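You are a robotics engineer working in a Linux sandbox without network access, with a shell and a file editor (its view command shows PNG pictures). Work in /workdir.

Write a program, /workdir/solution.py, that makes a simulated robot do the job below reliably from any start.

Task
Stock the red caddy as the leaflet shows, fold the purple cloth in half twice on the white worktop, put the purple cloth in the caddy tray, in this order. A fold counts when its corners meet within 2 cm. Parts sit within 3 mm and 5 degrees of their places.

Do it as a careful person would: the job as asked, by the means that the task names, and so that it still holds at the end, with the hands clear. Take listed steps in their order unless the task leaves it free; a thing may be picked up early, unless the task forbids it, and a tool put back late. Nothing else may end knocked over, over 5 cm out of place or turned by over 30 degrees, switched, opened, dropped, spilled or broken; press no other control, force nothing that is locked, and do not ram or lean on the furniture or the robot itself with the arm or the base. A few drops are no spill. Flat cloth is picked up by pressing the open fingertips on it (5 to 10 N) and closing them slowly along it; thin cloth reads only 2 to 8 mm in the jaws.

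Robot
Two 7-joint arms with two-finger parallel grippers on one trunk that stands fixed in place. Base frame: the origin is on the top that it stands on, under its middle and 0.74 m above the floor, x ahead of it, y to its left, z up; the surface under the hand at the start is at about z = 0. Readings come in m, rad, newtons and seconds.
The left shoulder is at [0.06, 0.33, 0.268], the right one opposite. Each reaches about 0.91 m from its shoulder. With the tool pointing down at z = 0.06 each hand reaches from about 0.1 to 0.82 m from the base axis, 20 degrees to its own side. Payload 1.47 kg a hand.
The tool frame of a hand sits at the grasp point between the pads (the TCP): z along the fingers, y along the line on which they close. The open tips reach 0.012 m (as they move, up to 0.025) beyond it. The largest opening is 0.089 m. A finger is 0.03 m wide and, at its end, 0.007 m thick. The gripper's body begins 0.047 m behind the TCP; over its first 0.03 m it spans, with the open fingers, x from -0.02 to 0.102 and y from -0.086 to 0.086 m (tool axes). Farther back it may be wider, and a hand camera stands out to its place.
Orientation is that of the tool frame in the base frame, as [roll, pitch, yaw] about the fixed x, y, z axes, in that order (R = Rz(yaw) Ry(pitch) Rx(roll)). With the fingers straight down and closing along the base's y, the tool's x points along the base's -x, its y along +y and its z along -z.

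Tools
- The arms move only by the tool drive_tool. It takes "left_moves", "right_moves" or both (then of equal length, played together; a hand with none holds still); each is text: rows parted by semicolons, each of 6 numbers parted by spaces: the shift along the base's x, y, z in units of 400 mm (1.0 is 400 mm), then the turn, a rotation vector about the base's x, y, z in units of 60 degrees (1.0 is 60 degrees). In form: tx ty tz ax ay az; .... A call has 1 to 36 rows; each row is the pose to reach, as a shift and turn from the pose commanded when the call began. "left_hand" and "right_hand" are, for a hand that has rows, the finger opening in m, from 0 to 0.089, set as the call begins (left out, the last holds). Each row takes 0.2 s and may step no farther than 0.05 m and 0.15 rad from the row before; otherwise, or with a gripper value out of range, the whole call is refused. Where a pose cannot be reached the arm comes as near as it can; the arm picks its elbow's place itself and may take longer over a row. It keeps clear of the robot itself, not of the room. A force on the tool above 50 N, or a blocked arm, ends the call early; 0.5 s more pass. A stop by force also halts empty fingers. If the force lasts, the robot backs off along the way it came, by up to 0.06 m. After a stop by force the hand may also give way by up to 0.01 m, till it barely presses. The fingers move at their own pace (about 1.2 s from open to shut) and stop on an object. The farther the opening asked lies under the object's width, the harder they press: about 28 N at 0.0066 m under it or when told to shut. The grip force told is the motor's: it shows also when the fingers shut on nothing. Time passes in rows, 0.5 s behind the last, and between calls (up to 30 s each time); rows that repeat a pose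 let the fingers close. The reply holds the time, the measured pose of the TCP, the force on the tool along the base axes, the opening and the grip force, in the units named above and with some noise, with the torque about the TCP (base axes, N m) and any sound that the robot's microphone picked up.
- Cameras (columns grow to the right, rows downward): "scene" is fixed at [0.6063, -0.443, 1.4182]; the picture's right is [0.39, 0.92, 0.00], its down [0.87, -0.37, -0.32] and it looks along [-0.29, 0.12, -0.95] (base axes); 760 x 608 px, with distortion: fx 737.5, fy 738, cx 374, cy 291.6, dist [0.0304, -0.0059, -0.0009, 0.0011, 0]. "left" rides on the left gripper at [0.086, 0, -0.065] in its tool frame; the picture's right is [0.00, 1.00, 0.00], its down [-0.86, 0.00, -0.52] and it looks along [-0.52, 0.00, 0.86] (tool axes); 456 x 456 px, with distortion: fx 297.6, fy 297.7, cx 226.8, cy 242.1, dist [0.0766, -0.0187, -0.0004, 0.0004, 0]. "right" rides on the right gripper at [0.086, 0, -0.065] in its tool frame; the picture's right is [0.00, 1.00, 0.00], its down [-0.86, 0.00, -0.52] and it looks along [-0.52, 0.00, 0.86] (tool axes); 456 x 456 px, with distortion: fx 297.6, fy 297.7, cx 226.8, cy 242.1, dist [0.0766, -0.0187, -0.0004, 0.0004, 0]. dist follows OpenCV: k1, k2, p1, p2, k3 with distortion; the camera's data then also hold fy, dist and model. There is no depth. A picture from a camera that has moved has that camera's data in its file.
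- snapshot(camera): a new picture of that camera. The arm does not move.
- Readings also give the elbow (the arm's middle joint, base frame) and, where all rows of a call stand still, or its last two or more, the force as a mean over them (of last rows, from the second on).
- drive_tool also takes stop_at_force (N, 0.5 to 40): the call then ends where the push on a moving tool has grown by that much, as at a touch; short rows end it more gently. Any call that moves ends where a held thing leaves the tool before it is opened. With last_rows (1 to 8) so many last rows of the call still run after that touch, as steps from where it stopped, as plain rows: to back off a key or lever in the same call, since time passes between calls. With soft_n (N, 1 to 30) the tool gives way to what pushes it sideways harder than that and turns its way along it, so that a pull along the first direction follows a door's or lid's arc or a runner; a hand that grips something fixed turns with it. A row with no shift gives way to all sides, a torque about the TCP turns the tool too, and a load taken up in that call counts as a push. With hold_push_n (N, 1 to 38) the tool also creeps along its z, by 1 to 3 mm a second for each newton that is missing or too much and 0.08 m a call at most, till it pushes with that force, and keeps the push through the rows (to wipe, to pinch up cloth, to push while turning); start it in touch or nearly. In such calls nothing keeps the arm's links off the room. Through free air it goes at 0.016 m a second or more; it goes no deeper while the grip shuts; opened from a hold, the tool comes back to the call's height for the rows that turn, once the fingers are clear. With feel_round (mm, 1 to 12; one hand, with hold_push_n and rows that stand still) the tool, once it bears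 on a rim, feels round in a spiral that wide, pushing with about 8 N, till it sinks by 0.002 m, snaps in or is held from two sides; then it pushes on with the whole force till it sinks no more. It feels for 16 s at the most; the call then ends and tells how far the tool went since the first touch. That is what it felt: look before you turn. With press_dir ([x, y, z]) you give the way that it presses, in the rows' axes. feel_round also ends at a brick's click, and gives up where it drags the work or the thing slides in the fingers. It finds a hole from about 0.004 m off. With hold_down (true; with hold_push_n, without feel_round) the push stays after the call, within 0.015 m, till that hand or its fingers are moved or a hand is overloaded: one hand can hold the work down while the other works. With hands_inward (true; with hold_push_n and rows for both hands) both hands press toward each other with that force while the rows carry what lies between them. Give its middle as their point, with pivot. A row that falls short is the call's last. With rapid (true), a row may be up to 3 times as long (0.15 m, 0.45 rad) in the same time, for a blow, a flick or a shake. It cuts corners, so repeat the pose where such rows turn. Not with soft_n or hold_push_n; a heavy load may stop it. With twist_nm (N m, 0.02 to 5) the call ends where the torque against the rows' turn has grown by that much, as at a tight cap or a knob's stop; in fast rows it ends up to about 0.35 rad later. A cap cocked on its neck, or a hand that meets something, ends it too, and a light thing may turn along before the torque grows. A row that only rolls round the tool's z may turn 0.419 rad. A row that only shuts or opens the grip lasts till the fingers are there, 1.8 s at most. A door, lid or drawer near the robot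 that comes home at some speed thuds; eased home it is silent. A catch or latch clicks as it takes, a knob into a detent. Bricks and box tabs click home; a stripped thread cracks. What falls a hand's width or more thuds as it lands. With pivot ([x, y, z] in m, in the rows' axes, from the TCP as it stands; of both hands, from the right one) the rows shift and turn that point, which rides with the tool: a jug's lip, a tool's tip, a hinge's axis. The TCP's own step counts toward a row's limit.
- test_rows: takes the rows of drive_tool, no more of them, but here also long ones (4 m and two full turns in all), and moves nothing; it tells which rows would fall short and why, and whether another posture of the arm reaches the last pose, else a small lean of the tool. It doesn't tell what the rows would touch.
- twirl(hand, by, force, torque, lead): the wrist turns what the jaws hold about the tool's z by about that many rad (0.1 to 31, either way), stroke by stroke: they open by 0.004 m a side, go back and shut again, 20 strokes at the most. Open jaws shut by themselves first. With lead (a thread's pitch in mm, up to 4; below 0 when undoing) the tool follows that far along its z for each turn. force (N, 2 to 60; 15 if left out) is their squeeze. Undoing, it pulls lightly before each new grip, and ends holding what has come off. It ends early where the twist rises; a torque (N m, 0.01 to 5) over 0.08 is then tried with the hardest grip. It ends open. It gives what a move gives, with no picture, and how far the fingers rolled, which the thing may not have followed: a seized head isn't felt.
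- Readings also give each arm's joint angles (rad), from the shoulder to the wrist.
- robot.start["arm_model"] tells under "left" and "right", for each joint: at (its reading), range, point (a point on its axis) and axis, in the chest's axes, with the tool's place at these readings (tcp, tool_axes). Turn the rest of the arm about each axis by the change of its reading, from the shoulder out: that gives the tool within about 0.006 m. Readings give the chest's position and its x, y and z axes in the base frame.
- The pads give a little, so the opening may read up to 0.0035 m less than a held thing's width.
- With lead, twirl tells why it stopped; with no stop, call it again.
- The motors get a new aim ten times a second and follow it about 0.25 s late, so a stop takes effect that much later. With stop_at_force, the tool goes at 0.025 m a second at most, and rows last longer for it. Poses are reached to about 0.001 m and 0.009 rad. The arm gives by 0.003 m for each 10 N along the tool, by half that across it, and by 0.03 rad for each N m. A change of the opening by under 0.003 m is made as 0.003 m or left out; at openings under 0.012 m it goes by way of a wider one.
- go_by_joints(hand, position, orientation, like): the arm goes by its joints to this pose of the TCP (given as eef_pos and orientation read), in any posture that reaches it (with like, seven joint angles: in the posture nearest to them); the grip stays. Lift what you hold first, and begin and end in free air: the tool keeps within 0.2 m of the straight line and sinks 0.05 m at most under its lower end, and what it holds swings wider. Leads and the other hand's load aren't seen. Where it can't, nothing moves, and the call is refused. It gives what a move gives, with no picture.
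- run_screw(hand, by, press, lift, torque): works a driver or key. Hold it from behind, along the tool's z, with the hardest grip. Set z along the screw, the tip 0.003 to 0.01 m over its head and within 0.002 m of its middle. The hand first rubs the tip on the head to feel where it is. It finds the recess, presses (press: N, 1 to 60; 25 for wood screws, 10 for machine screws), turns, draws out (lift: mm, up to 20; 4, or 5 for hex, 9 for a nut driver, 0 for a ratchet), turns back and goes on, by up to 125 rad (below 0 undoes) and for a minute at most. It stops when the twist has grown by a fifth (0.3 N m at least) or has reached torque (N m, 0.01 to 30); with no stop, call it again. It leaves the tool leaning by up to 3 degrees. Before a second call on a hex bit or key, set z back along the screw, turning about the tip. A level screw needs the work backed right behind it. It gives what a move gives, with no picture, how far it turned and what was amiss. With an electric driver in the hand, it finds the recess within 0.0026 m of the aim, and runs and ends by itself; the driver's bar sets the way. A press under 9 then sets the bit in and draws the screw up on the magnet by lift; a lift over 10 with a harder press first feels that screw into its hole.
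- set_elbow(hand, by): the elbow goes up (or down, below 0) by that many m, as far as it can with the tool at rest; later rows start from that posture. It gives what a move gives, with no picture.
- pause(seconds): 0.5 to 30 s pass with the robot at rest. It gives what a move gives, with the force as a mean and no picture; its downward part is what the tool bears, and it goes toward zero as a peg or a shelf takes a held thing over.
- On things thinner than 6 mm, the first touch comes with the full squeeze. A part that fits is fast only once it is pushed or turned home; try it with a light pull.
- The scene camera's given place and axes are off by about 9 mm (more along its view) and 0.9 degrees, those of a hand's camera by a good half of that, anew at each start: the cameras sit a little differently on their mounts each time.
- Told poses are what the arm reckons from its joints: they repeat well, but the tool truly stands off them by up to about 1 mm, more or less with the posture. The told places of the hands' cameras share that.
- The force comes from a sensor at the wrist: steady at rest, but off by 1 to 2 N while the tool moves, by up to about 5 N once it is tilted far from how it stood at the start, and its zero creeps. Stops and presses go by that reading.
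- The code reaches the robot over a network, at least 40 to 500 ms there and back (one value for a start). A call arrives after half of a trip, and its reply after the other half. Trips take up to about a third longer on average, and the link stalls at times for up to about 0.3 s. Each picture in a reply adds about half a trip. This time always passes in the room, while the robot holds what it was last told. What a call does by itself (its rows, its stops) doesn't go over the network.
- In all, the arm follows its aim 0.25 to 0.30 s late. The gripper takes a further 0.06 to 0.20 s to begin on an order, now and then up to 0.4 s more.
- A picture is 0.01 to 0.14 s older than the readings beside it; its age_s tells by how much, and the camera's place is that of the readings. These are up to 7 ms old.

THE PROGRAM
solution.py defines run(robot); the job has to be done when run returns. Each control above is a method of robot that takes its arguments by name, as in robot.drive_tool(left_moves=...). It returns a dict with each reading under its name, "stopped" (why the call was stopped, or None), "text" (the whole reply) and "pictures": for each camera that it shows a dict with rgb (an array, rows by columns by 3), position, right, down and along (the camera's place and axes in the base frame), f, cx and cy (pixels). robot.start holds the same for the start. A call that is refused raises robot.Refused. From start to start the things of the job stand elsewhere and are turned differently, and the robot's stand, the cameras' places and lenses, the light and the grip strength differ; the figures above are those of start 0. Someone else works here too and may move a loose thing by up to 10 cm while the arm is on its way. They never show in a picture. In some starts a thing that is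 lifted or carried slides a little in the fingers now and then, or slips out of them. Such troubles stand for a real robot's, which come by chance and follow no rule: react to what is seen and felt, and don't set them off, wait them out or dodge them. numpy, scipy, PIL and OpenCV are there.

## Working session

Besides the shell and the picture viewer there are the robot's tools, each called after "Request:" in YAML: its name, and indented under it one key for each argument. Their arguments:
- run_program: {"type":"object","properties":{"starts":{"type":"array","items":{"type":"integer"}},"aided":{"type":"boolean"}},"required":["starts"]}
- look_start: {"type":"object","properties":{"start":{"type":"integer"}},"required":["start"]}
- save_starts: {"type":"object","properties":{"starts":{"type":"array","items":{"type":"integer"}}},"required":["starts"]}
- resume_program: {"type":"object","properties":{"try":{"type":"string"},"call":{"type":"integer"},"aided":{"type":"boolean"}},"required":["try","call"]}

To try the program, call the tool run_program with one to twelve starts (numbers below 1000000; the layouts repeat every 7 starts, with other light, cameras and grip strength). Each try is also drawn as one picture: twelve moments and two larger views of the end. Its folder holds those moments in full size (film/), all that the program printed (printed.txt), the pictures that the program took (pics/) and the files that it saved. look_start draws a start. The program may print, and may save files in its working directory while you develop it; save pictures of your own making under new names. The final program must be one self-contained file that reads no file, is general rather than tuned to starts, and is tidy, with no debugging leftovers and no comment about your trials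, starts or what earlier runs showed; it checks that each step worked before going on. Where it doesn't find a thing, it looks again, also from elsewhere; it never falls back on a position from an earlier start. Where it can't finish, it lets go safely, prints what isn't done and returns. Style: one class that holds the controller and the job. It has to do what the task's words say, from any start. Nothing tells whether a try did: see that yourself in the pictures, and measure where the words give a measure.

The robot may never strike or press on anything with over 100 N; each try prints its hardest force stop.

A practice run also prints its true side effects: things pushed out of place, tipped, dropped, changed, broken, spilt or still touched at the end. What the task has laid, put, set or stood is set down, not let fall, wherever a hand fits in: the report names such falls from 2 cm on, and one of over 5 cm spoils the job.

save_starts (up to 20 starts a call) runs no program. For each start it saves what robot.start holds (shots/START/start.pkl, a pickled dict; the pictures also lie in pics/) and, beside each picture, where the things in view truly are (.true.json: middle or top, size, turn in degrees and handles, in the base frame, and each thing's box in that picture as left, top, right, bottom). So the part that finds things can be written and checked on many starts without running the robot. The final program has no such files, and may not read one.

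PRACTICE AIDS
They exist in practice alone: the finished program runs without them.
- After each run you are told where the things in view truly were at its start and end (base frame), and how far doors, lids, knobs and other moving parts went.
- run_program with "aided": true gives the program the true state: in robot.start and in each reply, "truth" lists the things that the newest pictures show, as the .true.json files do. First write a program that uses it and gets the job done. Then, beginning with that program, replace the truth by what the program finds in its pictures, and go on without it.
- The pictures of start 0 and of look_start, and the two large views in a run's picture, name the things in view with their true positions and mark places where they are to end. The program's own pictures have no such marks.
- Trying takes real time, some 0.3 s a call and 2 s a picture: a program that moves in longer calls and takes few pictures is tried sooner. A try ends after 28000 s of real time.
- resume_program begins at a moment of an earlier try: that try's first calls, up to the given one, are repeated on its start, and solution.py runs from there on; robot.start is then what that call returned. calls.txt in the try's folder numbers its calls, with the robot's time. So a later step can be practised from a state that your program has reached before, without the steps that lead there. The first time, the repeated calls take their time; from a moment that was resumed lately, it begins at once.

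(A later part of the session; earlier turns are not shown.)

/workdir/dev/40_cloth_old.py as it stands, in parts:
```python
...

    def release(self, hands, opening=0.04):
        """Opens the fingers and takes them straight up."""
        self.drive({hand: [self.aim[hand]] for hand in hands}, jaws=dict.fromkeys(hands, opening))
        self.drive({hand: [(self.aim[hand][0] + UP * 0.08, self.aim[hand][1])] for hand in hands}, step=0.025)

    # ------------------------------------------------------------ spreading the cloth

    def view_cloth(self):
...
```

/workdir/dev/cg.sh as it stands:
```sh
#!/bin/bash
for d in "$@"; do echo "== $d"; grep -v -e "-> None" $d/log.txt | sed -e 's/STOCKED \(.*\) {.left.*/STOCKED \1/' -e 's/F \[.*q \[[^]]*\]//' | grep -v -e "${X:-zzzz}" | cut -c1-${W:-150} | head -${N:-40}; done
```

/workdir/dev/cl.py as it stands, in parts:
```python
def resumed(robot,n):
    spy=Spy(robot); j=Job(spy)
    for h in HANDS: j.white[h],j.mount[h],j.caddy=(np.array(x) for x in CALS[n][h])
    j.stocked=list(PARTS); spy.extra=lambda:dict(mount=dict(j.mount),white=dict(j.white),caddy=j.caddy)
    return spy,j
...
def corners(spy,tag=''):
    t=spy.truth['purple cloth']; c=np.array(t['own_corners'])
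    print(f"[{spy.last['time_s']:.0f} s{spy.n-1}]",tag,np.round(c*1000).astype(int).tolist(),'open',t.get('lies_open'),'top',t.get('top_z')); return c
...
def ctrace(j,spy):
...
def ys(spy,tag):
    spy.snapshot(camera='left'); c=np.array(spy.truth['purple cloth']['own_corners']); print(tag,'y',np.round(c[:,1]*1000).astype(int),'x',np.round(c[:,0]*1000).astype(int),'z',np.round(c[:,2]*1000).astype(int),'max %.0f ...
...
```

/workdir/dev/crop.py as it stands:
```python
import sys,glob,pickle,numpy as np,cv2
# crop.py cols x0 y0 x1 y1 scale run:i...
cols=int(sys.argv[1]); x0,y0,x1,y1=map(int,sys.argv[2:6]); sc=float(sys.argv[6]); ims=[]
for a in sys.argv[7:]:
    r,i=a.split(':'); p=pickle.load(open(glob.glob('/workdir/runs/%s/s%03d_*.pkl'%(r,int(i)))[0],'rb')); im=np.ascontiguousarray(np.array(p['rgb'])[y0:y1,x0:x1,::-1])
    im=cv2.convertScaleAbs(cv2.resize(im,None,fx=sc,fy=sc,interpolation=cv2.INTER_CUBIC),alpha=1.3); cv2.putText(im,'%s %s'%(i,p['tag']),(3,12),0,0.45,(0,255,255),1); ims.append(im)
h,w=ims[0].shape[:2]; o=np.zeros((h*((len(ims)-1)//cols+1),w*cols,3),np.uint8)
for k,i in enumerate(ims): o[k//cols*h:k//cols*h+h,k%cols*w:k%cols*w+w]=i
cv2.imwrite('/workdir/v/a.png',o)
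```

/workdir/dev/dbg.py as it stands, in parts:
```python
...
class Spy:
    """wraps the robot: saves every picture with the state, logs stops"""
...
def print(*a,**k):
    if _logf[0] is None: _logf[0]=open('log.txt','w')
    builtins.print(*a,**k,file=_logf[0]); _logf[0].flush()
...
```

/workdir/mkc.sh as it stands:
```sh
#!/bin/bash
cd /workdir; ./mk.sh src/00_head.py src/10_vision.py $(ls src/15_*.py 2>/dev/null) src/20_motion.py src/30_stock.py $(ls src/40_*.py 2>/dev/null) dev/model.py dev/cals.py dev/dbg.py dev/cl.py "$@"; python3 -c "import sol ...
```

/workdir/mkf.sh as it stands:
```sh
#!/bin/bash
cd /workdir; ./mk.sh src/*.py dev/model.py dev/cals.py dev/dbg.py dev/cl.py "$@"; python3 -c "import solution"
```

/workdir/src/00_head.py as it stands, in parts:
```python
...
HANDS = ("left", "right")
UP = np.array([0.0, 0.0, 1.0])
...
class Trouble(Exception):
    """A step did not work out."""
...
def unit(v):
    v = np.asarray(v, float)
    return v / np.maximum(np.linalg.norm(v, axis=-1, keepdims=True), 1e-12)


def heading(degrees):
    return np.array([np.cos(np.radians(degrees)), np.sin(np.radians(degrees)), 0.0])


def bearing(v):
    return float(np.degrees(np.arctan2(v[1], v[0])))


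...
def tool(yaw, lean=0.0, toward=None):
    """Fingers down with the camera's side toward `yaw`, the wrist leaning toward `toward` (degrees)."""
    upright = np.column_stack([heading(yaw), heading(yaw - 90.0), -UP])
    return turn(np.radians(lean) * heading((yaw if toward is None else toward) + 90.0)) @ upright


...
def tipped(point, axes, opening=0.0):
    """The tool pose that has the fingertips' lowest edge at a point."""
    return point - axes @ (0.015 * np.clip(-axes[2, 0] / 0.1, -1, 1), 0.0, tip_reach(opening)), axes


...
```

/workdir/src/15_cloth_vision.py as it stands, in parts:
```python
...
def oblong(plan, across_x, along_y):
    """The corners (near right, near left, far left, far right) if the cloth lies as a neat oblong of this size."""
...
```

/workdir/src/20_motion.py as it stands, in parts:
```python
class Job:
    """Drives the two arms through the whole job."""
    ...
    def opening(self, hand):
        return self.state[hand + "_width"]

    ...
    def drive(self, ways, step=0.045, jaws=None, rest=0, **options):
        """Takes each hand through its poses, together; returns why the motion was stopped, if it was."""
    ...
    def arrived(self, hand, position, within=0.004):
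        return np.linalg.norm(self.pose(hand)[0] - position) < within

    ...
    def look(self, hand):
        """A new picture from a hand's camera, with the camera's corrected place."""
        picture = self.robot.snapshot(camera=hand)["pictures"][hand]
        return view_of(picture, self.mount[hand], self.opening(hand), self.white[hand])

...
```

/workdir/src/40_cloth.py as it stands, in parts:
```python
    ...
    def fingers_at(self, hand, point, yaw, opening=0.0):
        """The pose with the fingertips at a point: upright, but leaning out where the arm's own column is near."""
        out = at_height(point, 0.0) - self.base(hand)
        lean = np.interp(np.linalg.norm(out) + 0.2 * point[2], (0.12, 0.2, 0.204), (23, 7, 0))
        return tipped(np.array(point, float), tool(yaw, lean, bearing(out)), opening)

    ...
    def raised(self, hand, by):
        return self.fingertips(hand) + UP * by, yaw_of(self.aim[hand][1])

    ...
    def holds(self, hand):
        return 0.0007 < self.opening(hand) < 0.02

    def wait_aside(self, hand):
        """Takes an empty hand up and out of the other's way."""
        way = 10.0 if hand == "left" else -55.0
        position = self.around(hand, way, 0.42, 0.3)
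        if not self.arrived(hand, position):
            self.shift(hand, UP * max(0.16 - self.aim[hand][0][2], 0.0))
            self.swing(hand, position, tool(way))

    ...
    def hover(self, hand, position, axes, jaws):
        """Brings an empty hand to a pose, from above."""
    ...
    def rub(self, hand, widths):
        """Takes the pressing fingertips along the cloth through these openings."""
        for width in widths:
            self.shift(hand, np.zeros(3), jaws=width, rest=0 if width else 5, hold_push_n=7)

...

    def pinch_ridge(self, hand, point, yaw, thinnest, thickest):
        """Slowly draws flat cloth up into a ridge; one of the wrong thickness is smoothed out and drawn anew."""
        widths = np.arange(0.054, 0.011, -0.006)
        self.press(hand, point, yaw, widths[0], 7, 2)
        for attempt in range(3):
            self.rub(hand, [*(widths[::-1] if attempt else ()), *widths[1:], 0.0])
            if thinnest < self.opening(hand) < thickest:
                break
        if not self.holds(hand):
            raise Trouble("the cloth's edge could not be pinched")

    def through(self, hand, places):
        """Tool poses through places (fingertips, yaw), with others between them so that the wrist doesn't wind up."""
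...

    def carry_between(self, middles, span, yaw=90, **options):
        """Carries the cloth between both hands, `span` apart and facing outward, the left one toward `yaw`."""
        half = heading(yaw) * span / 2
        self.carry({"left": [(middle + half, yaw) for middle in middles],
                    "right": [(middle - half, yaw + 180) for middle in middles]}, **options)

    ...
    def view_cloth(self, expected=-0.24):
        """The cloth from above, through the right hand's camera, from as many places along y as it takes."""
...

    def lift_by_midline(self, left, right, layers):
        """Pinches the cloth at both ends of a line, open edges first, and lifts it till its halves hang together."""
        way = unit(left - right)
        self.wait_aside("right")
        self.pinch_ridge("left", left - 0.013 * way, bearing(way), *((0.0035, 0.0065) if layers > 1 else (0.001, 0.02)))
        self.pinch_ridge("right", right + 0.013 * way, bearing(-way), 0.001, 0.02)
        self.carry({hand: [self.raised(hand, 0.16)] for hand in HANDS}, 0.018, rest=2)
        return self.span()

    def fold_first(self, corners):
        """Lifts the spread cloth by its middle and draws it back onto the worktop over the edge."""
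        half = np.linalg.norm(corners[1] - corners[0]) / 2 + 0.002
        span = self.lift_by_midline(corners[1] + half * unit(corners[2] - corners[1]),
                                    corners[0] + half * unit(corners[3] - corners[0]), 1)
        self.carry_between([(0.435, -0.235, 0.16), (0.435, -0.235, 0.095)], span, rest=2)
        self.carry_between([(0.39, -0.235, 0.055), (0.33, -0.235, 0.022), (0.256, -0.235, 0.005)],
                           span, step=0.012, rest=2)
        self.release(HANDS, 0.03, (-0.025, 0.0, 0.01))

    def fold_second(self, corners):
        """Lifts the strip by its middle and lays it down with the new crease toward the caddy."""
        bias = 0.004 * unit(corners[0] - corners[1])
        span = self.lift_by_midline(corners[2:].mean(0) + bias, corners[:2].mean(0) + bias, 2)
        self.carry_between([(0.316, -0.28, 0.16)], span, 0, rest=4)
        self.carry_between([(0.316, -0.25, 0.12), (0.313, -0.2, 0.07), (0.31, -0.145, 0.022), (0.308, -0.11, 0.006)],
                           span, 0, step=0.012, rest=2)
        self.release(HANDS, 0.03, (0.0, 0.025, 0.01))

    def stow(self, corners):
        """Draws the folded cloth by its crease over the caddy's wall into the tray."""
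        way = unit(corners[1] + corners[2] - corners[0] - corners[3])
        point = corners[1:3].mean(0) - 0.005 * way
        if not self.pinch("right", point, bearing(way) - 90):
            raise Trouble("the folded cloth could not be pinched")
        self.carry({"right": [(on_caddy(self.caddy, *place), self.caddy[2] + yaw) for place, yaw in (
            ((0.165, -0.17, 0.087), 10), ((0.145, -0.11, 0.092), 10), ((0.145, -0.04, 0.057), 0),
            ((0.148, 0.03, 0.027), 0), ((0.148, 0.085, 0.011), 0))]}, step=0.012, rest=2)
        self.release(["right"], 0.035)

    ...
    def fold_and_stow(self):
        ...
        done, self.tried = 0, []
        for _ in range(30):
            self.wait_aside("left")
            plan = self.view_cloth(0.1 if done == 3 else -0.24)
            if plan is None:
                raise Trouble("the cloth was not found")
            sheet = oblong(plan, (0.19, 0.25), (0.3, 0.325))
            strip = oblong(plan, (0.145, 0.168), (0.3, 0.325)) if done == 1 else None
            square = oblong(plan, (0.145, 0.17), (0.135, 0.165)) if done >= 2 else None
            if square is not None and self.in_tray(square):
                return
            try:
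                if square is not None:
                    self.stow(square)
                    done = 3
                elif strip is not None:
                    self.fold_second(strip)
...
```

Request:
resume_program:
  try: "045_start52"
  call: 222
  aided: true

```text
start 52: the program ran to its end; ended at 471 s after 23 calls; force stops 0; side effects: none; picture: runs/058_start52/film.png
truly, at the start (base frame, m): cleaner can middle [0.204, -0.557, 0.067], turned 148.0 degrees; dye can middle [0.107, -0.674, 0.067], turned 88.0 degrees; developer can middle [0.173, -0.39, 0.067], turned 120.0 degrees; pocket lamp middle [0.205, -0.682, 0.052], turned 96.0 degrees; marking crayon middle [0.367, -0.449, 0.043], turned 64.0 degrees; purple cloth middle [0.227, -0.266, 0.019], its own corners [[0.198, -0.319, 0.001], [0.143, -0.22, 0.001], [0.334, -0.243, 0.001], [0.223, -0.389, 0.002]], 28% lying open; white worktop top [0.044, -0.24, 0.0], turned 90.0 degrees; caddy tray top [0.255, 0.095, 0.004], turned 90.0 degrees; red caddy middle [0.217, 0.095, 0.021], turned 90.0 degrees; clipboard middle [-0.148, -0.73, 0.009], turned 94.0 degrees
truly, at the end (base frame, m): cleaner can middle [0.107, -0.003, 0.071], turned -137.0 degrees; developer can middle [0.107, 0.157, 0.071], turned -151.0 degrees; pocket lamp middle [0.108, 0.108, 0.056], turned -113.0 degrees; marking crayon middle [0.107, 0.204, 0.047], turned 5.0 degrees; purple cloth middle [0.311, -0.198, 0.004], its own corners [[0.381, -0.285, 0.004], [0.377, -0.278, 0.001], [0.382, -0.269, 0.001], [0.38, -0.285, 0.006]], 26% lying open; white worktop top [0.044, -0.24, 0.0], turned 90.0 degrees; caddy tray top [0.255, 0.095, 0.004], turned 90.0 degrees; red caddy middle [0.217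, 0.095, 0.021], turned 90.0 degrees
```

```bash
cd /workdir && N=30 W=170 dev/cg.sh runs/058_*
```

```text
== runs/058_start52
(-0.345, 0.17, 25)None y [-356 -345 -345 -355] x [389 383 386 394] z [22 24 27 29] max 16
(-0.22, 0.06, 45)None y [-337 -328 -316 -343] x [387 381 386 385] z [4 1 1 1] max 27
(-0.19, 0.06, 45)None y [-311 -303 -294 -316] x [383 379 384 381] z [3 1 1 1] max 22
(-0.165, 0.045, 45)None y [-297 -289 -280 -299] x [382 378 383 381] z [3 1 1 3] max 19
(-0.145, 0.032, 45)None y [-285 -278 -269 -285] x [380 376 382 380] z [4 1 1 6] max 17
released y [-285 -278 -269 -285] x [381 377 382 380] z [4 1 1 6] max 17
[466 s7] view [[381,-285,4],[377,-278,1],[382,-269,1],[380,-285,6]] sides [162 156 162 157] stray 6 gaps [ 2  9 17]
```

```bash
cd /workdir && python3 dev/crop.py 3 130 200 456 420 1.6 058_start52:0 058_start52:2 058_start52:4 057_start52:1 057_start52:3 054_start52:3
```

```text
(no output)
```

View /workdir/v/a.png

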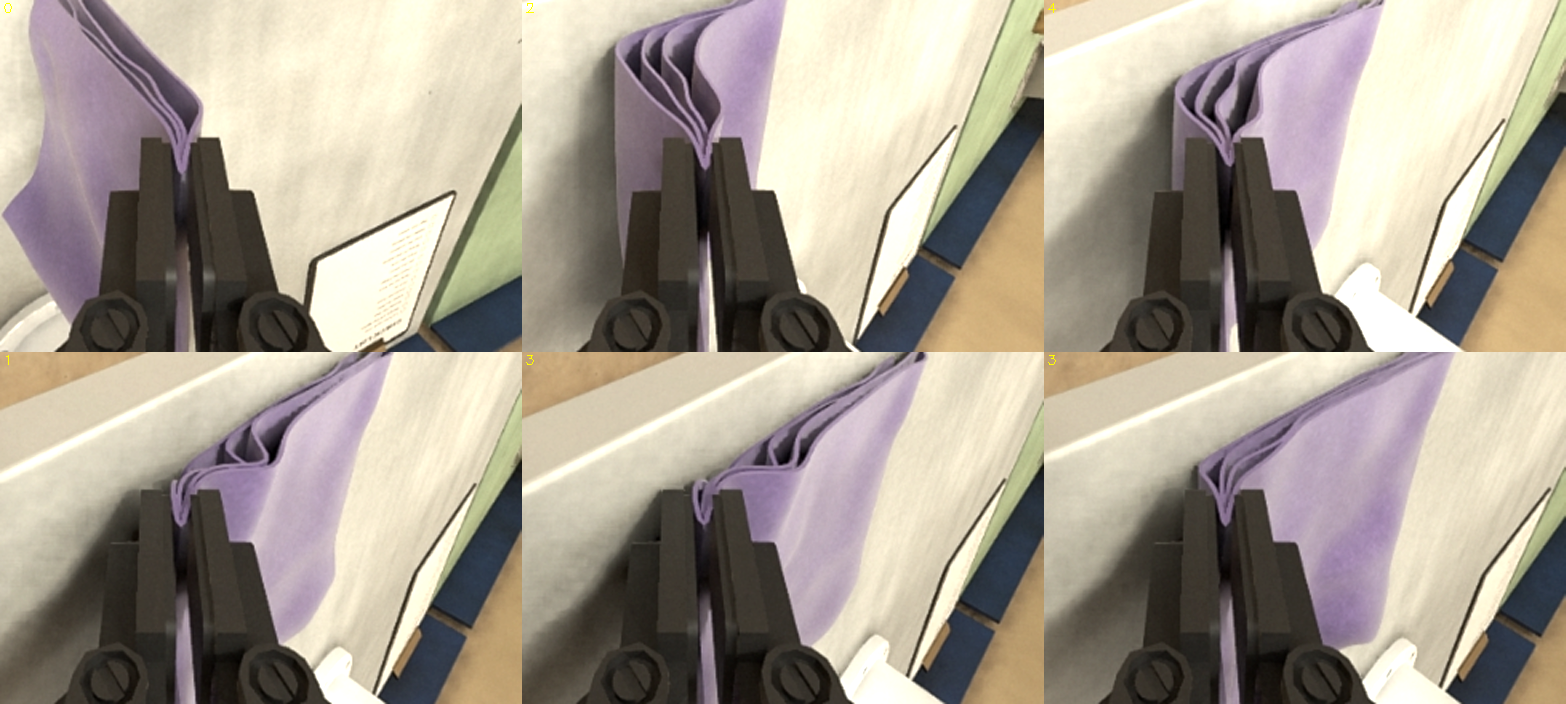

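```bash
cd /workdir && cat > dev/c15.py <<'EOF'
LEAN=42
def run(robot):
    spy,j=resumed(robot,52); spy.limit=600
    ctrace(j,spy)
    span=j.span()
    def go(pts,**k):
        ways={'left':[tipped(np.array([0.312+span/2,y,z]),tool(0,l,90)) for y,z,l,g in pts],'right':[j.fingers_at('right',(0.312-span/2+g*g/2/span,y-g,z),180) for y,z,l,g in pts]}
        r=j.drive(ways,**k); ys(spy,str(pts[-1])+str(r))
    go([(-0.365,0.17,30,0)],step=0.02,rest=4)
    go([(-0.33,0.125,35,0),(-0.28,0.08,LEAN,0),(-0.235,0.045,LEAN,0.005)],step=0.012)
    go([(-0.205,0.025,LEAN,0.01)],step=0.012,rest=2)
    go([(-0.185,0.014,LEAN,0.015)],step=0.012,rest=2)
    go([(-0.165,0.008,LEAN,0.02)],step=0.012,rest=2); spy.snapshot(camera='right')
    j.drive({h:[(j.aim[h][0]+UP*0.005,j.aim[h][1])] for h in HANDS},jaws={'left':0.016,'right':0.03},rest=3)
    j.drive({h:[(j.aim[h][0]-j.aim[h][1][:,2]*0.03+UP*0.02,j.aim[h][1]),(j.aim[h][0]-j.aim[h][1][:,2]*0.03+UP*0.07,j.aim[h][1])] for h in HANDS},step=0.02)
    ys(spy,'released')
    j.wait_aside('left'); j.view_cloth()
    j.hover('right',np.array((0.425,-0.18,0.022)),tool(0,25),0.089); j.look('right')
EOF
./mkc.sh dev/c15.py
```

```text
(no output)
```

Request:
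resume_program:
  try: "045_start52"
  call: 222
  aided: true

```text
start 52: the program ran to its end; ended at 473 s after 23 calls; force stops 0; side effects: none; picture: runs/059_start52/film.png
truly, at the start (base frame, m): cleaner can middle [0.204, -0.557, 0.067], turned 148.0 degrees; dye can middle [0.107, -0.674, 0.067], turned 88.0 degrees; developer can middle [0.173, -0.39, 0.067], turned 120.0 degrees; pocket lamp middle [0.205, -0.682, 0.052], turned 96.0 degrees; marking crayon middle [0.367, -0.449, 0.043], turned 64.0 degrees; purple cloth middle [0.227, -0.266, 0.019], its own corners [[0.198, -0.319, 0.001], [0.143, -0.22, 0.001], [0.334, -0.243, 0.001], [0.223, -0.389, 0.002]], 28% lying open; white worktop top [0.044, -0.24, 0.0], turned 90.0 degrees; caddy tray top [0.255, 0.095, 0.004], turned 90.0 degrees; red caddy middle [0.217, 0.095, 0.021], turned 90.0 degrees; clipboard middle [-0.148, -0.73, 0.009], turned 94.0 degrees
truly, at the end (base frame, m): cleaner can middle [0.107, -0.003, 0.071], turned -137.0 degrees; dye can middle [0.108, 0.057, 0.071], turned -106.0 degrees; developer can middle [0.107, 0.157, 0.071], turned -151.0 degrees; pocket lamp middle [0.108, 0.108, 0.056], turned -113.0 degrees; marking crayon middle [0.107, 0.204, 0.047], turned 5.0 degrees; purple cloth middle [0.323, -0.241, 0.004], its own corners [[0.409, -0.312, 0.007], [0.4, -0.31, 0.001], [0.402, -0.304, 0.001], [0.405, -0.308, 0.008]], 26% lying open; white worktop top [0.044, -0.24, 0.0], turned 90.0 degrees; caddy tray top [0.255, 0.095, 0.004], turned 90.0 degrees; red caddy middle [0.217, 0.095, 0.021], turned 90.0 degrees
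```

```bash
cd /workdir && N=30 W=170 dev/cg.sh runs/059_*; python3 dev/crop.py 3 130 200 456 420 1.4 059_start52:{1,2,3,4,5,8}
```

```text
== runs/059_start52
(-0.365, 0.17, 30, 0)None y [-378 -368 -367 -378] x [388 382 384 393] z [20 23 25 28] max 16
(-0.235, 0.045, 42, 0.005)None y [-361 -350 -340 -370] x [388 382 386 382] z [5 1 1 1] max 30
(-0.205, 0.025, 42, 0.01)None y [-351 -344 -337 -347] x [393 384 388 391] z [5 1 1 7] max 15
(-0.185, 0.014, 42, 0.015)None y [-331 -328 -322 -328] x [402 393 396 400] z [6 1 1 8] max 12
(-0.165, 0.008, 42, 0.02)None y [-312 -310 -304 -308] x [409 400 402 405] z [7 1 1 8] max 12
released y [-312 -310 -304 -308] x [409 400 402 405] z [7 1 1 8] max 12
[467 s7] view [[409,-312,7],[400,-310,1],[402,-304,1],[405,-308,8]] sides [153 157 167 161] stray 5 gaps [ 6  6 12]
```

View /workdir/v/a.png

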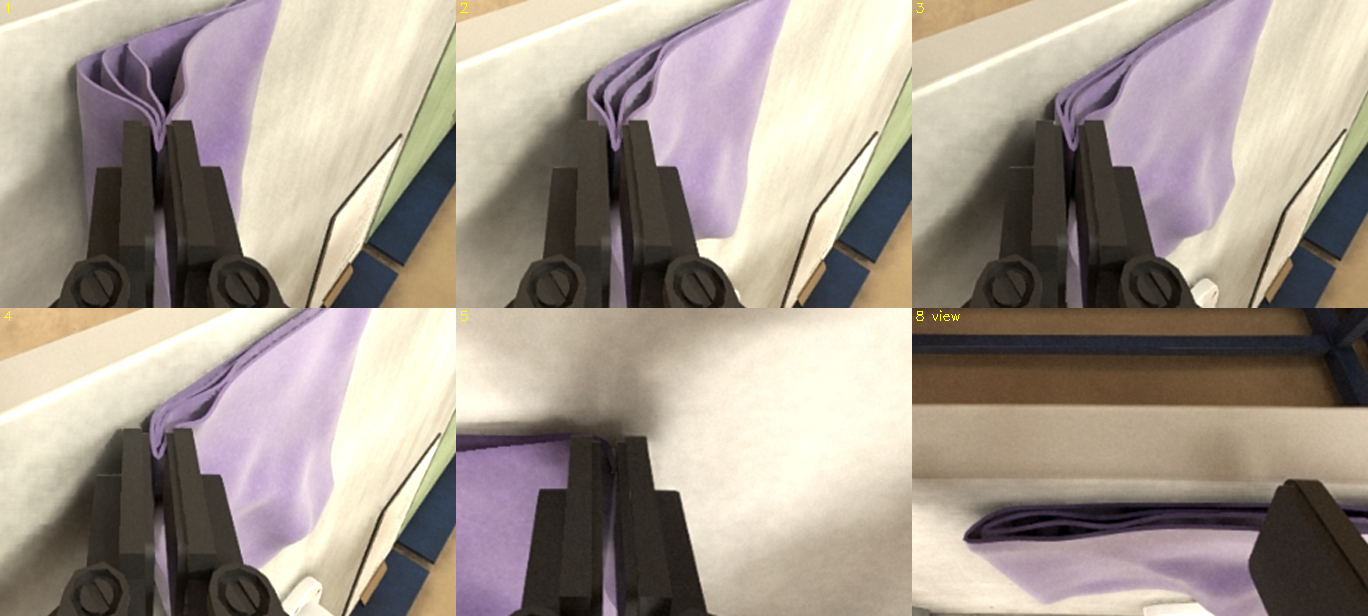

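```bash
cd /workdir && python3 - <<'EOF'
import re
p='src/40_cloth.py'; s=open(p).read()
def rep(a,b):
    global s
    i=s.index('    def %s('%a); m=re.search(r'\n\n    (def |# ---)',s[i:]); k=i+m.start() if m else len(s)
    s=s[:i]+b.strip('\n')+s[k:]
rep('pinch_ridge','''
    def pinch_both_layers(self, hand, point, yaw):
        """Pinches two layers into a ridge; one of the wrong thickness is smoothed out and drawn anew, slowly."""
        widths = np.arange(0.012, 0.055, 0.006)
        self.pinch(hand, point, yaw)
        for _ in range(2):
            if not 0.0035 < self.opening(hand) < 0.0065:
                self.rub(hand, [*widths, *widths[-2::-1], 0.0])
        return self.holds(hand)
''')
rep('carry','''
    def tow(self, poses, step, rest):
        """Takes the hands that hold the cloth through poses, together."""
        if self.drive(poses, step=step, rest=rest) or not all(self.holds(hand) for hand in poses):
            raise Trouble("the cloth slipped out of a hand")
        if not all(self.arrived(hand, way[-1][0], 0.01) for hand, way in poses.items()):
            raise Trouble("the hands could not carry the cloth all the way")

    def carry(self, ways, step=0.02, rest=1):
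        """Takes the fingertips that hold the cloth through places (point, yaw)."""
        self.tow({hand: self.through(hand, places) for hand, places in ways.items()}, step, rest)
''')
rep('carry_between','''
    def carry_between(self, middles, span, **options):
        """Carries the cloth between both hands, which face outward and keep `span` apart along y."""
        half = heading(90) * span / 2
        self.carry({"left": [(middle + half, 90) for middle in middles],
                    "right": [(middle - half, -90) for middle in middles]}, **options)
''')
rep('release','''
    def release(self, hands, opening=0.04):
        """Opens the fingers and draws them back."""
        self.drive({hand: [self.aim[hand]] for hand in hands}, jaws=dict.fromkeys(hands, opening))
        self.drive({hand: [(self.aim[hand][0] - 0.08 * self.aim[hand][1][:, 2], self.aim[hand][1])] for hand in hands},
                   step=0.02)
''')
rep('lift_by_midline','''
    def lift_by_midline(self, left, right, pinches):
        """Pinches the cloth at both ends of a line and lifts it till its halves hang together."""
        way = unit(left - right)
        grips = {"left": (left - 0.013 * way, bearing(way)), "right": (right + 0.013 * way, bearing(-way))}
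        for hand, pinch in pinches.items():
            if not pinch(hand, *grips[hand]):
                raise Trouble("the cloth's edge could not be pinched")
        self.carry({hand: [self.raised(hand, 0.167)] for hand in HANDS}, 0.018, rest=2)
        return self.span()
''')
rep('fold_first','''
    def fold_first(self, corners):
        """Lifts the spread cloth by its middle and draws it back onto the worktop over the edge."""
        half = np.linalg.norm(corners[1] - corners[0]) / 2 + 0.002
        span = self.lift_by_midline(corners[1] + half * unit(corners[2] - corners[1]),
                                    corners[0] + half * unit(corners[3] - corners[0]),
                                    {"right": self.pinch, "left": self.pinch})
        self.carry_between([(0.435, -0.235, 0.167), (0.435, -0.235, 0.097)], span, rest=2)
        self.carry_between([(0.39, -0.235, 0.057), (0.33, -0.235, 0.022), (0.25, -0.235, 0.005)],
                           span, step=0.012, rest=2)
        self.release(HANDS)
''')
rep('fold_second','''
    def fold_second(self, corners):
        """Lifts the strip by its middle and lays it down toward the caddy.

        The left hand, which has the open edges, leans and runs ahead, so that it draws their corners even.
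        """
        self.wait_aside("right")
        span = self.lift_by_midline(corners[2:].mean(0), corners[:2].mean(0),
                                    {"left": self.pinch_both_layers, "right": self.pinch})
        poses = {hand: [] for hand in HANDS}
        for y, z, lean, ahead in ((-0.365, 0.17, 30, 0), (-0.33, 0.125, 35, 0), (-0.28, 0.08, 42, 0),
                                  (-0.235, 0.045, 42, 2), (-0.205, 0.025, 42, 4.3), (-0.175, 0.012, 42, 7.5)):
            point = np.array([0.37, y, z])
            poses["left"].append(tipped(point, tool(0, lean, 90)))
            poses["right"].append(self.fingers_at("right", point - span * heading(ahead), 180))
        self.tow({hand: way[:1] for hand, way in poses.items()}, 0.02, 4)
        self.tow({hand: way[1:] for hand, way in poses.items()}, 0.012, 2)
        self.release(HANDS, 0.018)
''')
s=s.replace('square = oblong(plan, (0.145, 0.17), (0.135, 0.165))','square = oblong(plan, (0.145, 0.17), (0.135, 0.175))')
open(p,'w').write(s)
EOF
cat > dev/f2.py <<'EOF'
def run(robot):
    spy=Spy(robot); j=Job(spy); spy.limit=1000
    ctrace(j,spy)
    st=j.stock
    def st2(): st(); print('STOCKED',spy.last['time_s'],'real %.0f'%(time.time()-spy.t0),{h:[np.round(j.white[h],1).tolist(),np.round(j.mount[h],5).tolist(),np.round(j.caddy,5).tolist()] for h in HANDS})
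    j.stock=st2
    folds=[]; f1=j.fold_first; sp=j.spread
    def f12(c): folds.append(1); f1(c)
    def sp2(p):
        if folds: raise TimeoutError('spread after fold')
        sp(p)
    j.fold_first=f12; j.spread=sp2
    try: j.run()
    except TimeoutError as e: print('GAVE UP',e)
    print('real %.0f'%(time.time()-spy.t0))
EOF
./mkf.sh dev/f2.py; nproc
```

```text
2
```

Request:
run_program:
  starts: [60,61,62,63,64,65,66,67]
  aided: true

```text
start 60: the program ran to its end; ended at 529 s after 250 calls; force stops 0; side effects: none; picture: runs/060_start60/film.png
truly, at the start (base frame, m): cleaner can middle [0.342, -0.459, 0.067], turned 99.0 degrees; dye can middle [0.081, -0.7, 0.067], turned 114.0 degrees; developer can middle [0.011, -0.541, 0.067], turned 148.0 degrees; pocket lamp middle [0.145, -0.571, 0.052], turned 84.0 degrees; marking crayon middle [0.195, -0.607, 0.043], turned 69.0 degrees; purple cloth middle [0.227, -0.266, 0.019], its own corners [[0.198, -0.319, 0.001], [0.143, -0.22, 0.001], [0.334, -0.242, 0.001], [0.223, -0.389, 0.002]], 28% lying open; white worktop top [0.044, -0.24, 0.0], turned 90.0 degrees; caddy tray top [0.254, 0.095, 0.004], turned 90.0 degrees; clipboard middle [-0.148, -0.73, 0.009], turned 94.0 degrees; red caddy middle [0.217, 0.095, 0.021], turned 90.0 degrees
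truly, at the end (base frame, m): cleaner can middle [0.108, -0.002, 0.071], turned 142.0 degrees; dye can middle [0.107, 0.058, 0.071], turned -76.0 degrees; developer can middle [0.107, 0.156, 0.071], turned -25.0 degrees; pocket lamp middle [0.107, 0.108, 0.056], turned -122.0 degrees; marking crayon middle [0.107, 0.204, 0.047], turned 54.0 degrees; purple cloth middle [0.298, -0.15, 0.038], its own corners [[0.241, -0.136, 0.001], [0.258, -0.183, 0.001], [0.257, -0.073, 0.001], [0.288, -0.124, 0.001]], 17% lying open; white worktop top [0.044, -0.24, 0.0], turned 90.0 degrees; caddy tray top [0.255, 0.095, 0.004], turned 90.0 degrees; red caddy middle [0.217, 0.095, 0.021], turned 90.0 degrees

start 61: the program ran to its end; ended at 558 s after 330 calls; force stops 0; side effects: none; picture: runs/060_start61/film.png
truly, at the start (base frame, m): cleaner can middle [0.207, -0.451, 0.067], turned 92.0 degrees; dye can middle [0.094, -0.624, 0.067], turned 150.0 degrees; developer can middle [0.216, -0.559, 0.067], turned 142.0 degrees; pocket lamp middle [0.242, -0.643, 0.052], turned 64.0 degrees; marking crayon middle [0.339, -0.518, 0.043], turned 58.0 degrees; purple cloth middle [0.227, -0.266, 0.019], its own corners [[0.198, -0.319, 0.001], [0.143, -0.22, 0.001], [0.334, -0.243, 0.001], [0.223, -0.389, 0.002]], 28% lying open; caddy tray top [0.255, 0.095, 0.004], turned 90.0 degrees; clipboard middle [-0.148, -0.73, 0.009], turned 94.0 degrees; red caddy middle [0.217, 0.095, 0.021], turned 90.0 degrees
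truly, at the end (base frame, m): cleaner can middle [0.114, -0.015, 0.071], turned 143.0 degrees; dye can middle [0.115, 0.045, 0.071], turned -43.0 degrees; developer can middle [0.115, 0.144, 0.071], turned -100.0 degrees; pocket lamp middle [0.115, 0.094, 0.056], turned -153.0 degrees; marking crayon middle [0.115, 0.192, 0.047], turned 14.0 degrees; purple cloth middle [0.227, -0.266, 0.019], its own corners [[0.198, -0.319, 0.001], [0.143, -0.22, 0.001], [0.334, -0.243, 0.001], [0.223, -0.389, 0.002]], 28% lying open; white worktop top [0.044, -0.24, 0.0], turned 90.0 degrees; caddy tray top [0.262, 0.081, 0.004], turned 90.0 degrees; clipboard middle [-0.148, -0.73, 0.009], turned 94.0 degrees; lap joint middle [0.232, 0.75, 0.008], turned 95.0 degrees; leaflet middle [-0.211, 1.09, 0.133], turned 90.0 degrees

start 62: the program ran to its end; ended at 516 s after 254 calls; force stops 0; side effects: none; picture: runs/060_start62/film.png
truly, at the start (base frame, m): cleaner can middle [0.228, -0.463, 0.067], turned 131.0 degrees; dye can middle [0.075, -0.676, 0.067], turned 136.0 degrees; developer can middle [0.033, -0.518, 0.067], turned 167.0 degrees; pocket lamp middle [0.115, -0.518, 0.052], turned 96.0 degrees; marking crayon middle [0.355, -0.521, 0.043], turned 116.0 degrees; purple cloth middle [0.227, -0.266, 0.019], its own corners [[0.198, -0.319, 0.001], [0.143, -0.22, 0.001], [0.334, -0.242, 0.001], [0.223, -0.389, 0.002]], 28% lying open; white worktop top [0.044, -0.24, 0.0], turned 90.0 degrees; caddy tray top [0.254, 0.095, 0.004], turned 90.0 degrees; clipboard middle [-0.148, -0.73, 0.009], turned 94.0 degrees
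truly, at the end (base frame, m): cleaner can middle [0.107, -0.002, 0.071], turned -174.0 degrees; dye can middle [0.108, 0.059, 0.071], turned -52.0 degrees; developer can middle [0.108, 0.157, 0.071], turned -29.0 degrees; pocket lamp middle [0.107, 0.108, 0.056], turned -107.0 degrees; marking crayon middle [0.108, 0.205, 0.047], turned 67.0 degrees; purple cloth middle [0.304, -0.5, 0.013], its own corners [[0.36, -0.385, 0.006], [0.323, -0.432, 0.001], [0.32, -0.459, 0.001], [0.264, -0.405, 0.001]], 25% lying open; white worktop top [0.044, -0.24, 0.0], turned 90.0 degrees; caddy tray top [0.254, 0.095, 0.004], turned 90.0 degrees

start 63: the program ran to its end; ended at 468 s after 240 calls; force stops 0; side effects: none; picture: runs/060_start63/film.png
truly, at the start (base frame, m): cleaner can middle [0.195, -0.527, 0.067], turned 83.0 degrees; dye can middle [0.066, -0.681, 0.067], turned 103.0 degrees; developer can middle [0.158, -0.412, 0.067], turned 142.0 degrees; pocket lamp middle [0.325, -0.622, 0.052], turned 75.0 degrees; marking crayon middle [0.267, -0.491, 0.043], turned 96.0 degrees; purple cloth middle [0.227, -0.266, 0.019], its own corners [[0.198, -0.319, 0.001], [0.143, -0.22, 0.001], [0.334, -0.242, 0.001], [0.223, -0.389, 0.002]], 28% lying open; white worktop top [0.044, -0.24, 0.0], turned 90.0 degrees; caddy tray top [0.254, 0.095, 0.004], turned 90.0 degrees; clipboard middle [-0.148, -0.73, 0.009], turned 94.0 degrees; red caddy middle [0.217, 0.095, 0.021], turned 90.0 degrees
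truly, at the end (base frame, m): cleaner can middle [0.107, -0.003, 0.071], turned 156.0 degrees; dye can middle [0.107, 0.058, 0.071], turned -84.0 degrees; developer can middle [0.107, 0.156, 0.071], turned -124.0 degrees; pocket lamp middle [0.107, 0.108, 0.056], turned -154.0 degrees; marking crayon middle [0.108, 0.204, 0.047], turned 55.0 degrees; purple cloth middle [0.267, -0.506, 0.018], its own corners [[0.276, -0.431, 0.003], [0.292, -0.48, 0.001], [0.256, -0.441, 0.001], [0.222, -0.42, 0.001]], 19% lying open; white worktop top [0.044, -0.24, 0.0], turned 90.0 degrees; caddy tray top [0.255, 0.095, 0.004], turned 90.0 degrees

start 64: the program ran to its end; ended at 491 s after 251 calls; force stops 0; side effects: none; picture: runs/060_start64/film.png
truly, at the start (base frame, m): cleaner can middle [0.162, -0.429, 0.067], turned 122.0 degrees; dye can middle [0.072, -0.643, 0.067], turned 143.0 degrees; developer can middle [-0.009, -0.491, 0.067], turned 146.0 degrees; pocket lamp middle [0.207, -0.605, 0.052], turned 119.0 degrees; marking crayon middle [0.259, -0.405, 0.043], turned 79.0 degrees; purple cloth middle [0.227, -0.266, 0.019], its own corners [[0.198, -0.319, 0.001], [0.143, -0.22, 0.001], [0.334, -0.243, 0.001], [0.223, -0.389, 0.002]], 28% lying open; white worktop top [0.044, -0.24, 0.0], turned 90.0 degrees; caddy tray top [0.255, 0.095, 0.004], turned 90.0 degrees; red caddy middle [0.217, 0.095, 0.021], turned 90.0 degrees; clipboard middle [-0.148, -0.73, 0.009], turned 94.0 degrees
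truly, at the end (base frame, m): cleaner can middle [0.108, -0.003, 0.071], turned 178.0 degrees; dye can middle [0.107, 0.057, 0.071], turned -47.0 degrees; developer can middle [0.107, 0.156, 0.071], turned -67.0 degrees; pocket lamp middle [0.108, 0.108, 0.056], turned -92.0 degrees; marking crayon middle [0.108, 0.204, 0.047], turned 24.0 degrees; purple cloth middle [0.274, -0.189, 0.013], its own corners [[0.302, -0.094, 0.001], [0.292, -0.119, 0.001], [0.248, -0.138, 0.001], [0.284, -0.092, 0.002]], 24% lying open; white worktop top [0.044, -0.24, 0.0], turned 90.0 degrees; caddy tray top [0.255, 0.095, 0.004], turned 90.0 degrees; red caddy middle [0.217, 0.095, 0.021], turned 90.0 degrees

start 65: the program ran to its end; ended at 568 s after 270 calls; force stops 0; side effects: none; picture: runs/060_start65/film.png
truly, at the start (base frame, m): cleaner can middle [0.177, -0.435, 0.067], turned 121.0 degrees; dye can middle [0.081, -0.662, 0.067], turned 121.0 degrees; developer can middle [0.086, -0.477, 0.067], turned 155.0 degrees; pocket lamp middle [0.163, -0.543, 0.052], turned 89.0 degrees; marking crayon middle [0.228, -0.609, 0.043], turned 125.0 degrees; purple cloth middle [0.227, -0.266, 0.019], its own corners [[0.198, -0.319, 0.001], [0.143, -0.22, 0.001], [0.334, -0.243, 0.001], [0.223, -0.389, 0.002]], 28% lying open; white worktop top [0.044, -0.24, 0.0], turned 90.0 degrees; caddy tray top [0.255, 0.095, 0.004], turned 90.0 degrees; clipboard middle [-0.148, -0.73, 0.009], turned 94.0 degrees; red caddy middle [0.217, 0.095, 0.021], turned 90.0 degrees
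truly, at the end (base frame, m): developer can middle [0.107, 0.157, 0.071], turned -66.0 degrees; marking crayon middle [0.108, 0.205, 0.047], turned 109.0 degrees; purple cloth middle [0.268, -0.503, 0.015], its own corners [[0.236, -0.402, 0.004], [0.307, -0.465, 0.001], [0.273, -0.441, 0.001], [0.194, -0.417, 0.001]], 23% lying open; white worktop top [0.044, -0.24, 0.0], turned 90.0 degrees

start 66: the program ran to its end; ended at 512 s after 273 calls; force stops 0; side effects: none; picture: runs/060_start66/film.png
truly, at the start (base frame, m): cleaner can middle [0.204, -0.557, 0.067], turned 148.0 degrees; dye can middle [0.108, -0.674, 0.067], turned 88.0 degrees; developer can middle [0.174, -0.39, 0.067], turned 120.0 degrees; pocket lamp middle [0.205, -0.682, 0.052], turned 96.0 degrees; marking crayon middle [0.367, -0.449, 0.043], turned 64.0 degrees; purple cloth middle [0.227, -0.266, 0.019], its own corners [[0.198, -0.319, 0.001], [0.143, -0.22, 0.001], [0.334, -0.242, 0.001], [0.223, -0.389, 0.002]], 28% lying open; white worktop top [0.044, -0.24, 0.0], turned 90.0 degrees; caddy tray top [0.254, 0.095, 0.004], turned 90.0 degrees; red caddy middle [0.217, 0.095, 0.021], turned 90.0 degrees; clipboard middle [-0.148, -0.73, 0.009], turned 94.0 degrees
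truly, at the end (base frame, m): cleaner can middle [0.108, -0.003, 0.071], turned -136.0 degrees; dye can middle [0.108, 0.058, 0.071], turned -107.0 degrees; developer can middle [0.108, 0.157, 0.071], turned -153.0 degrees; pocket lamp middle [0.108, 0.108, 0.056], turned -113.0 degrees; marking crayon middle [0.109, 0.205, 0.047], turned 6.0 degrees; purple cloth middle [0.322, -0.158, 0.014], its own corners [[0.273, -0.171, 0.012], [0.231, -0.19, 0.007], [0.242, -0.127, 0.001], [0.284, -0.109, 0.002]], 24% lying open; white worktop top [0.044, -0.24, 0.0], turned 90.0 degrees; caddy tray top [0.255, 0.095, 0.004], turned 90.0 degrees; red caddy middle [0.217, 0.095, 0.021], turned 90.0 degrees

start 67: the program ran to its end; ended at 579 s after 266 calls; force stops 0; side effects: none; picture: runs/060_start67/film.png
truly, at the start (base frame, m): cleaner can middle [0.342, -0.459, 0.067], turned 99.0 degrees; dye can middle [0.081, -0.7, 0.067], turned 114.0 degrees; developer can middle [0.011, -0.541, 0.067], turned 148.0 degrees; pocket lamp middle [0.145, -0.571, 0.052], turned 84.0 degrees; marking crayon middle [0.195, -0.607, 0.043], turned 69.0 degrees; purple cloth middle [0.227, -0.266, 0.019], its own corners [[0.198, -0.319, 0.001], [0.143, -0.22, 0.001], [0.334, -0.242, 0.001], [0.223, -0.389, 0.002]], 28% lying open; white worktop top [0.044, -0.24, 0.0], turned 90.0 degrees; caddy tray top [0.254, 0.095, 0.004], turned 90.0 degrees; clipboard middle [-0.148, -0.73, 0.009], turned 94.0 degrees; red caddy middle [0.217, 0.095, 0.021], turned 90.0 degrees
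truly, at the end (base frame, m): cleaner can middle [0.108, -0.003, 0.071], turned 141.0 degrees; dye can middle [0.108, 0.058, 0.071], turned -75.0 degrees; developer can middle [0.108, 0.157, 0.071], turned -32.0 degrees; pocket lamp middle [0.108, 0.108, 0.056], turned -122.0 degrees; marking crayon middle [0.108, 0.204, 0.047], turned 46.0 degrees; purple cloth middle [0.288, -0.173, 0.027], its own corners [[0.309, -0.107, 0.003], [0.308, -0.208, 0.001], [0.234, -0.101, 0.001], [0.268, -0.067, 0.002]], 19% lying open; white worktop top [0.044, -0.24, 0.0], turned 90.0 degrees; caddy tray top [0.254, 0.095, 0.004], turned 90.0 degrees; red caddy middle [0.217, 0.095, 0.021], turned 90.0 degrees
```

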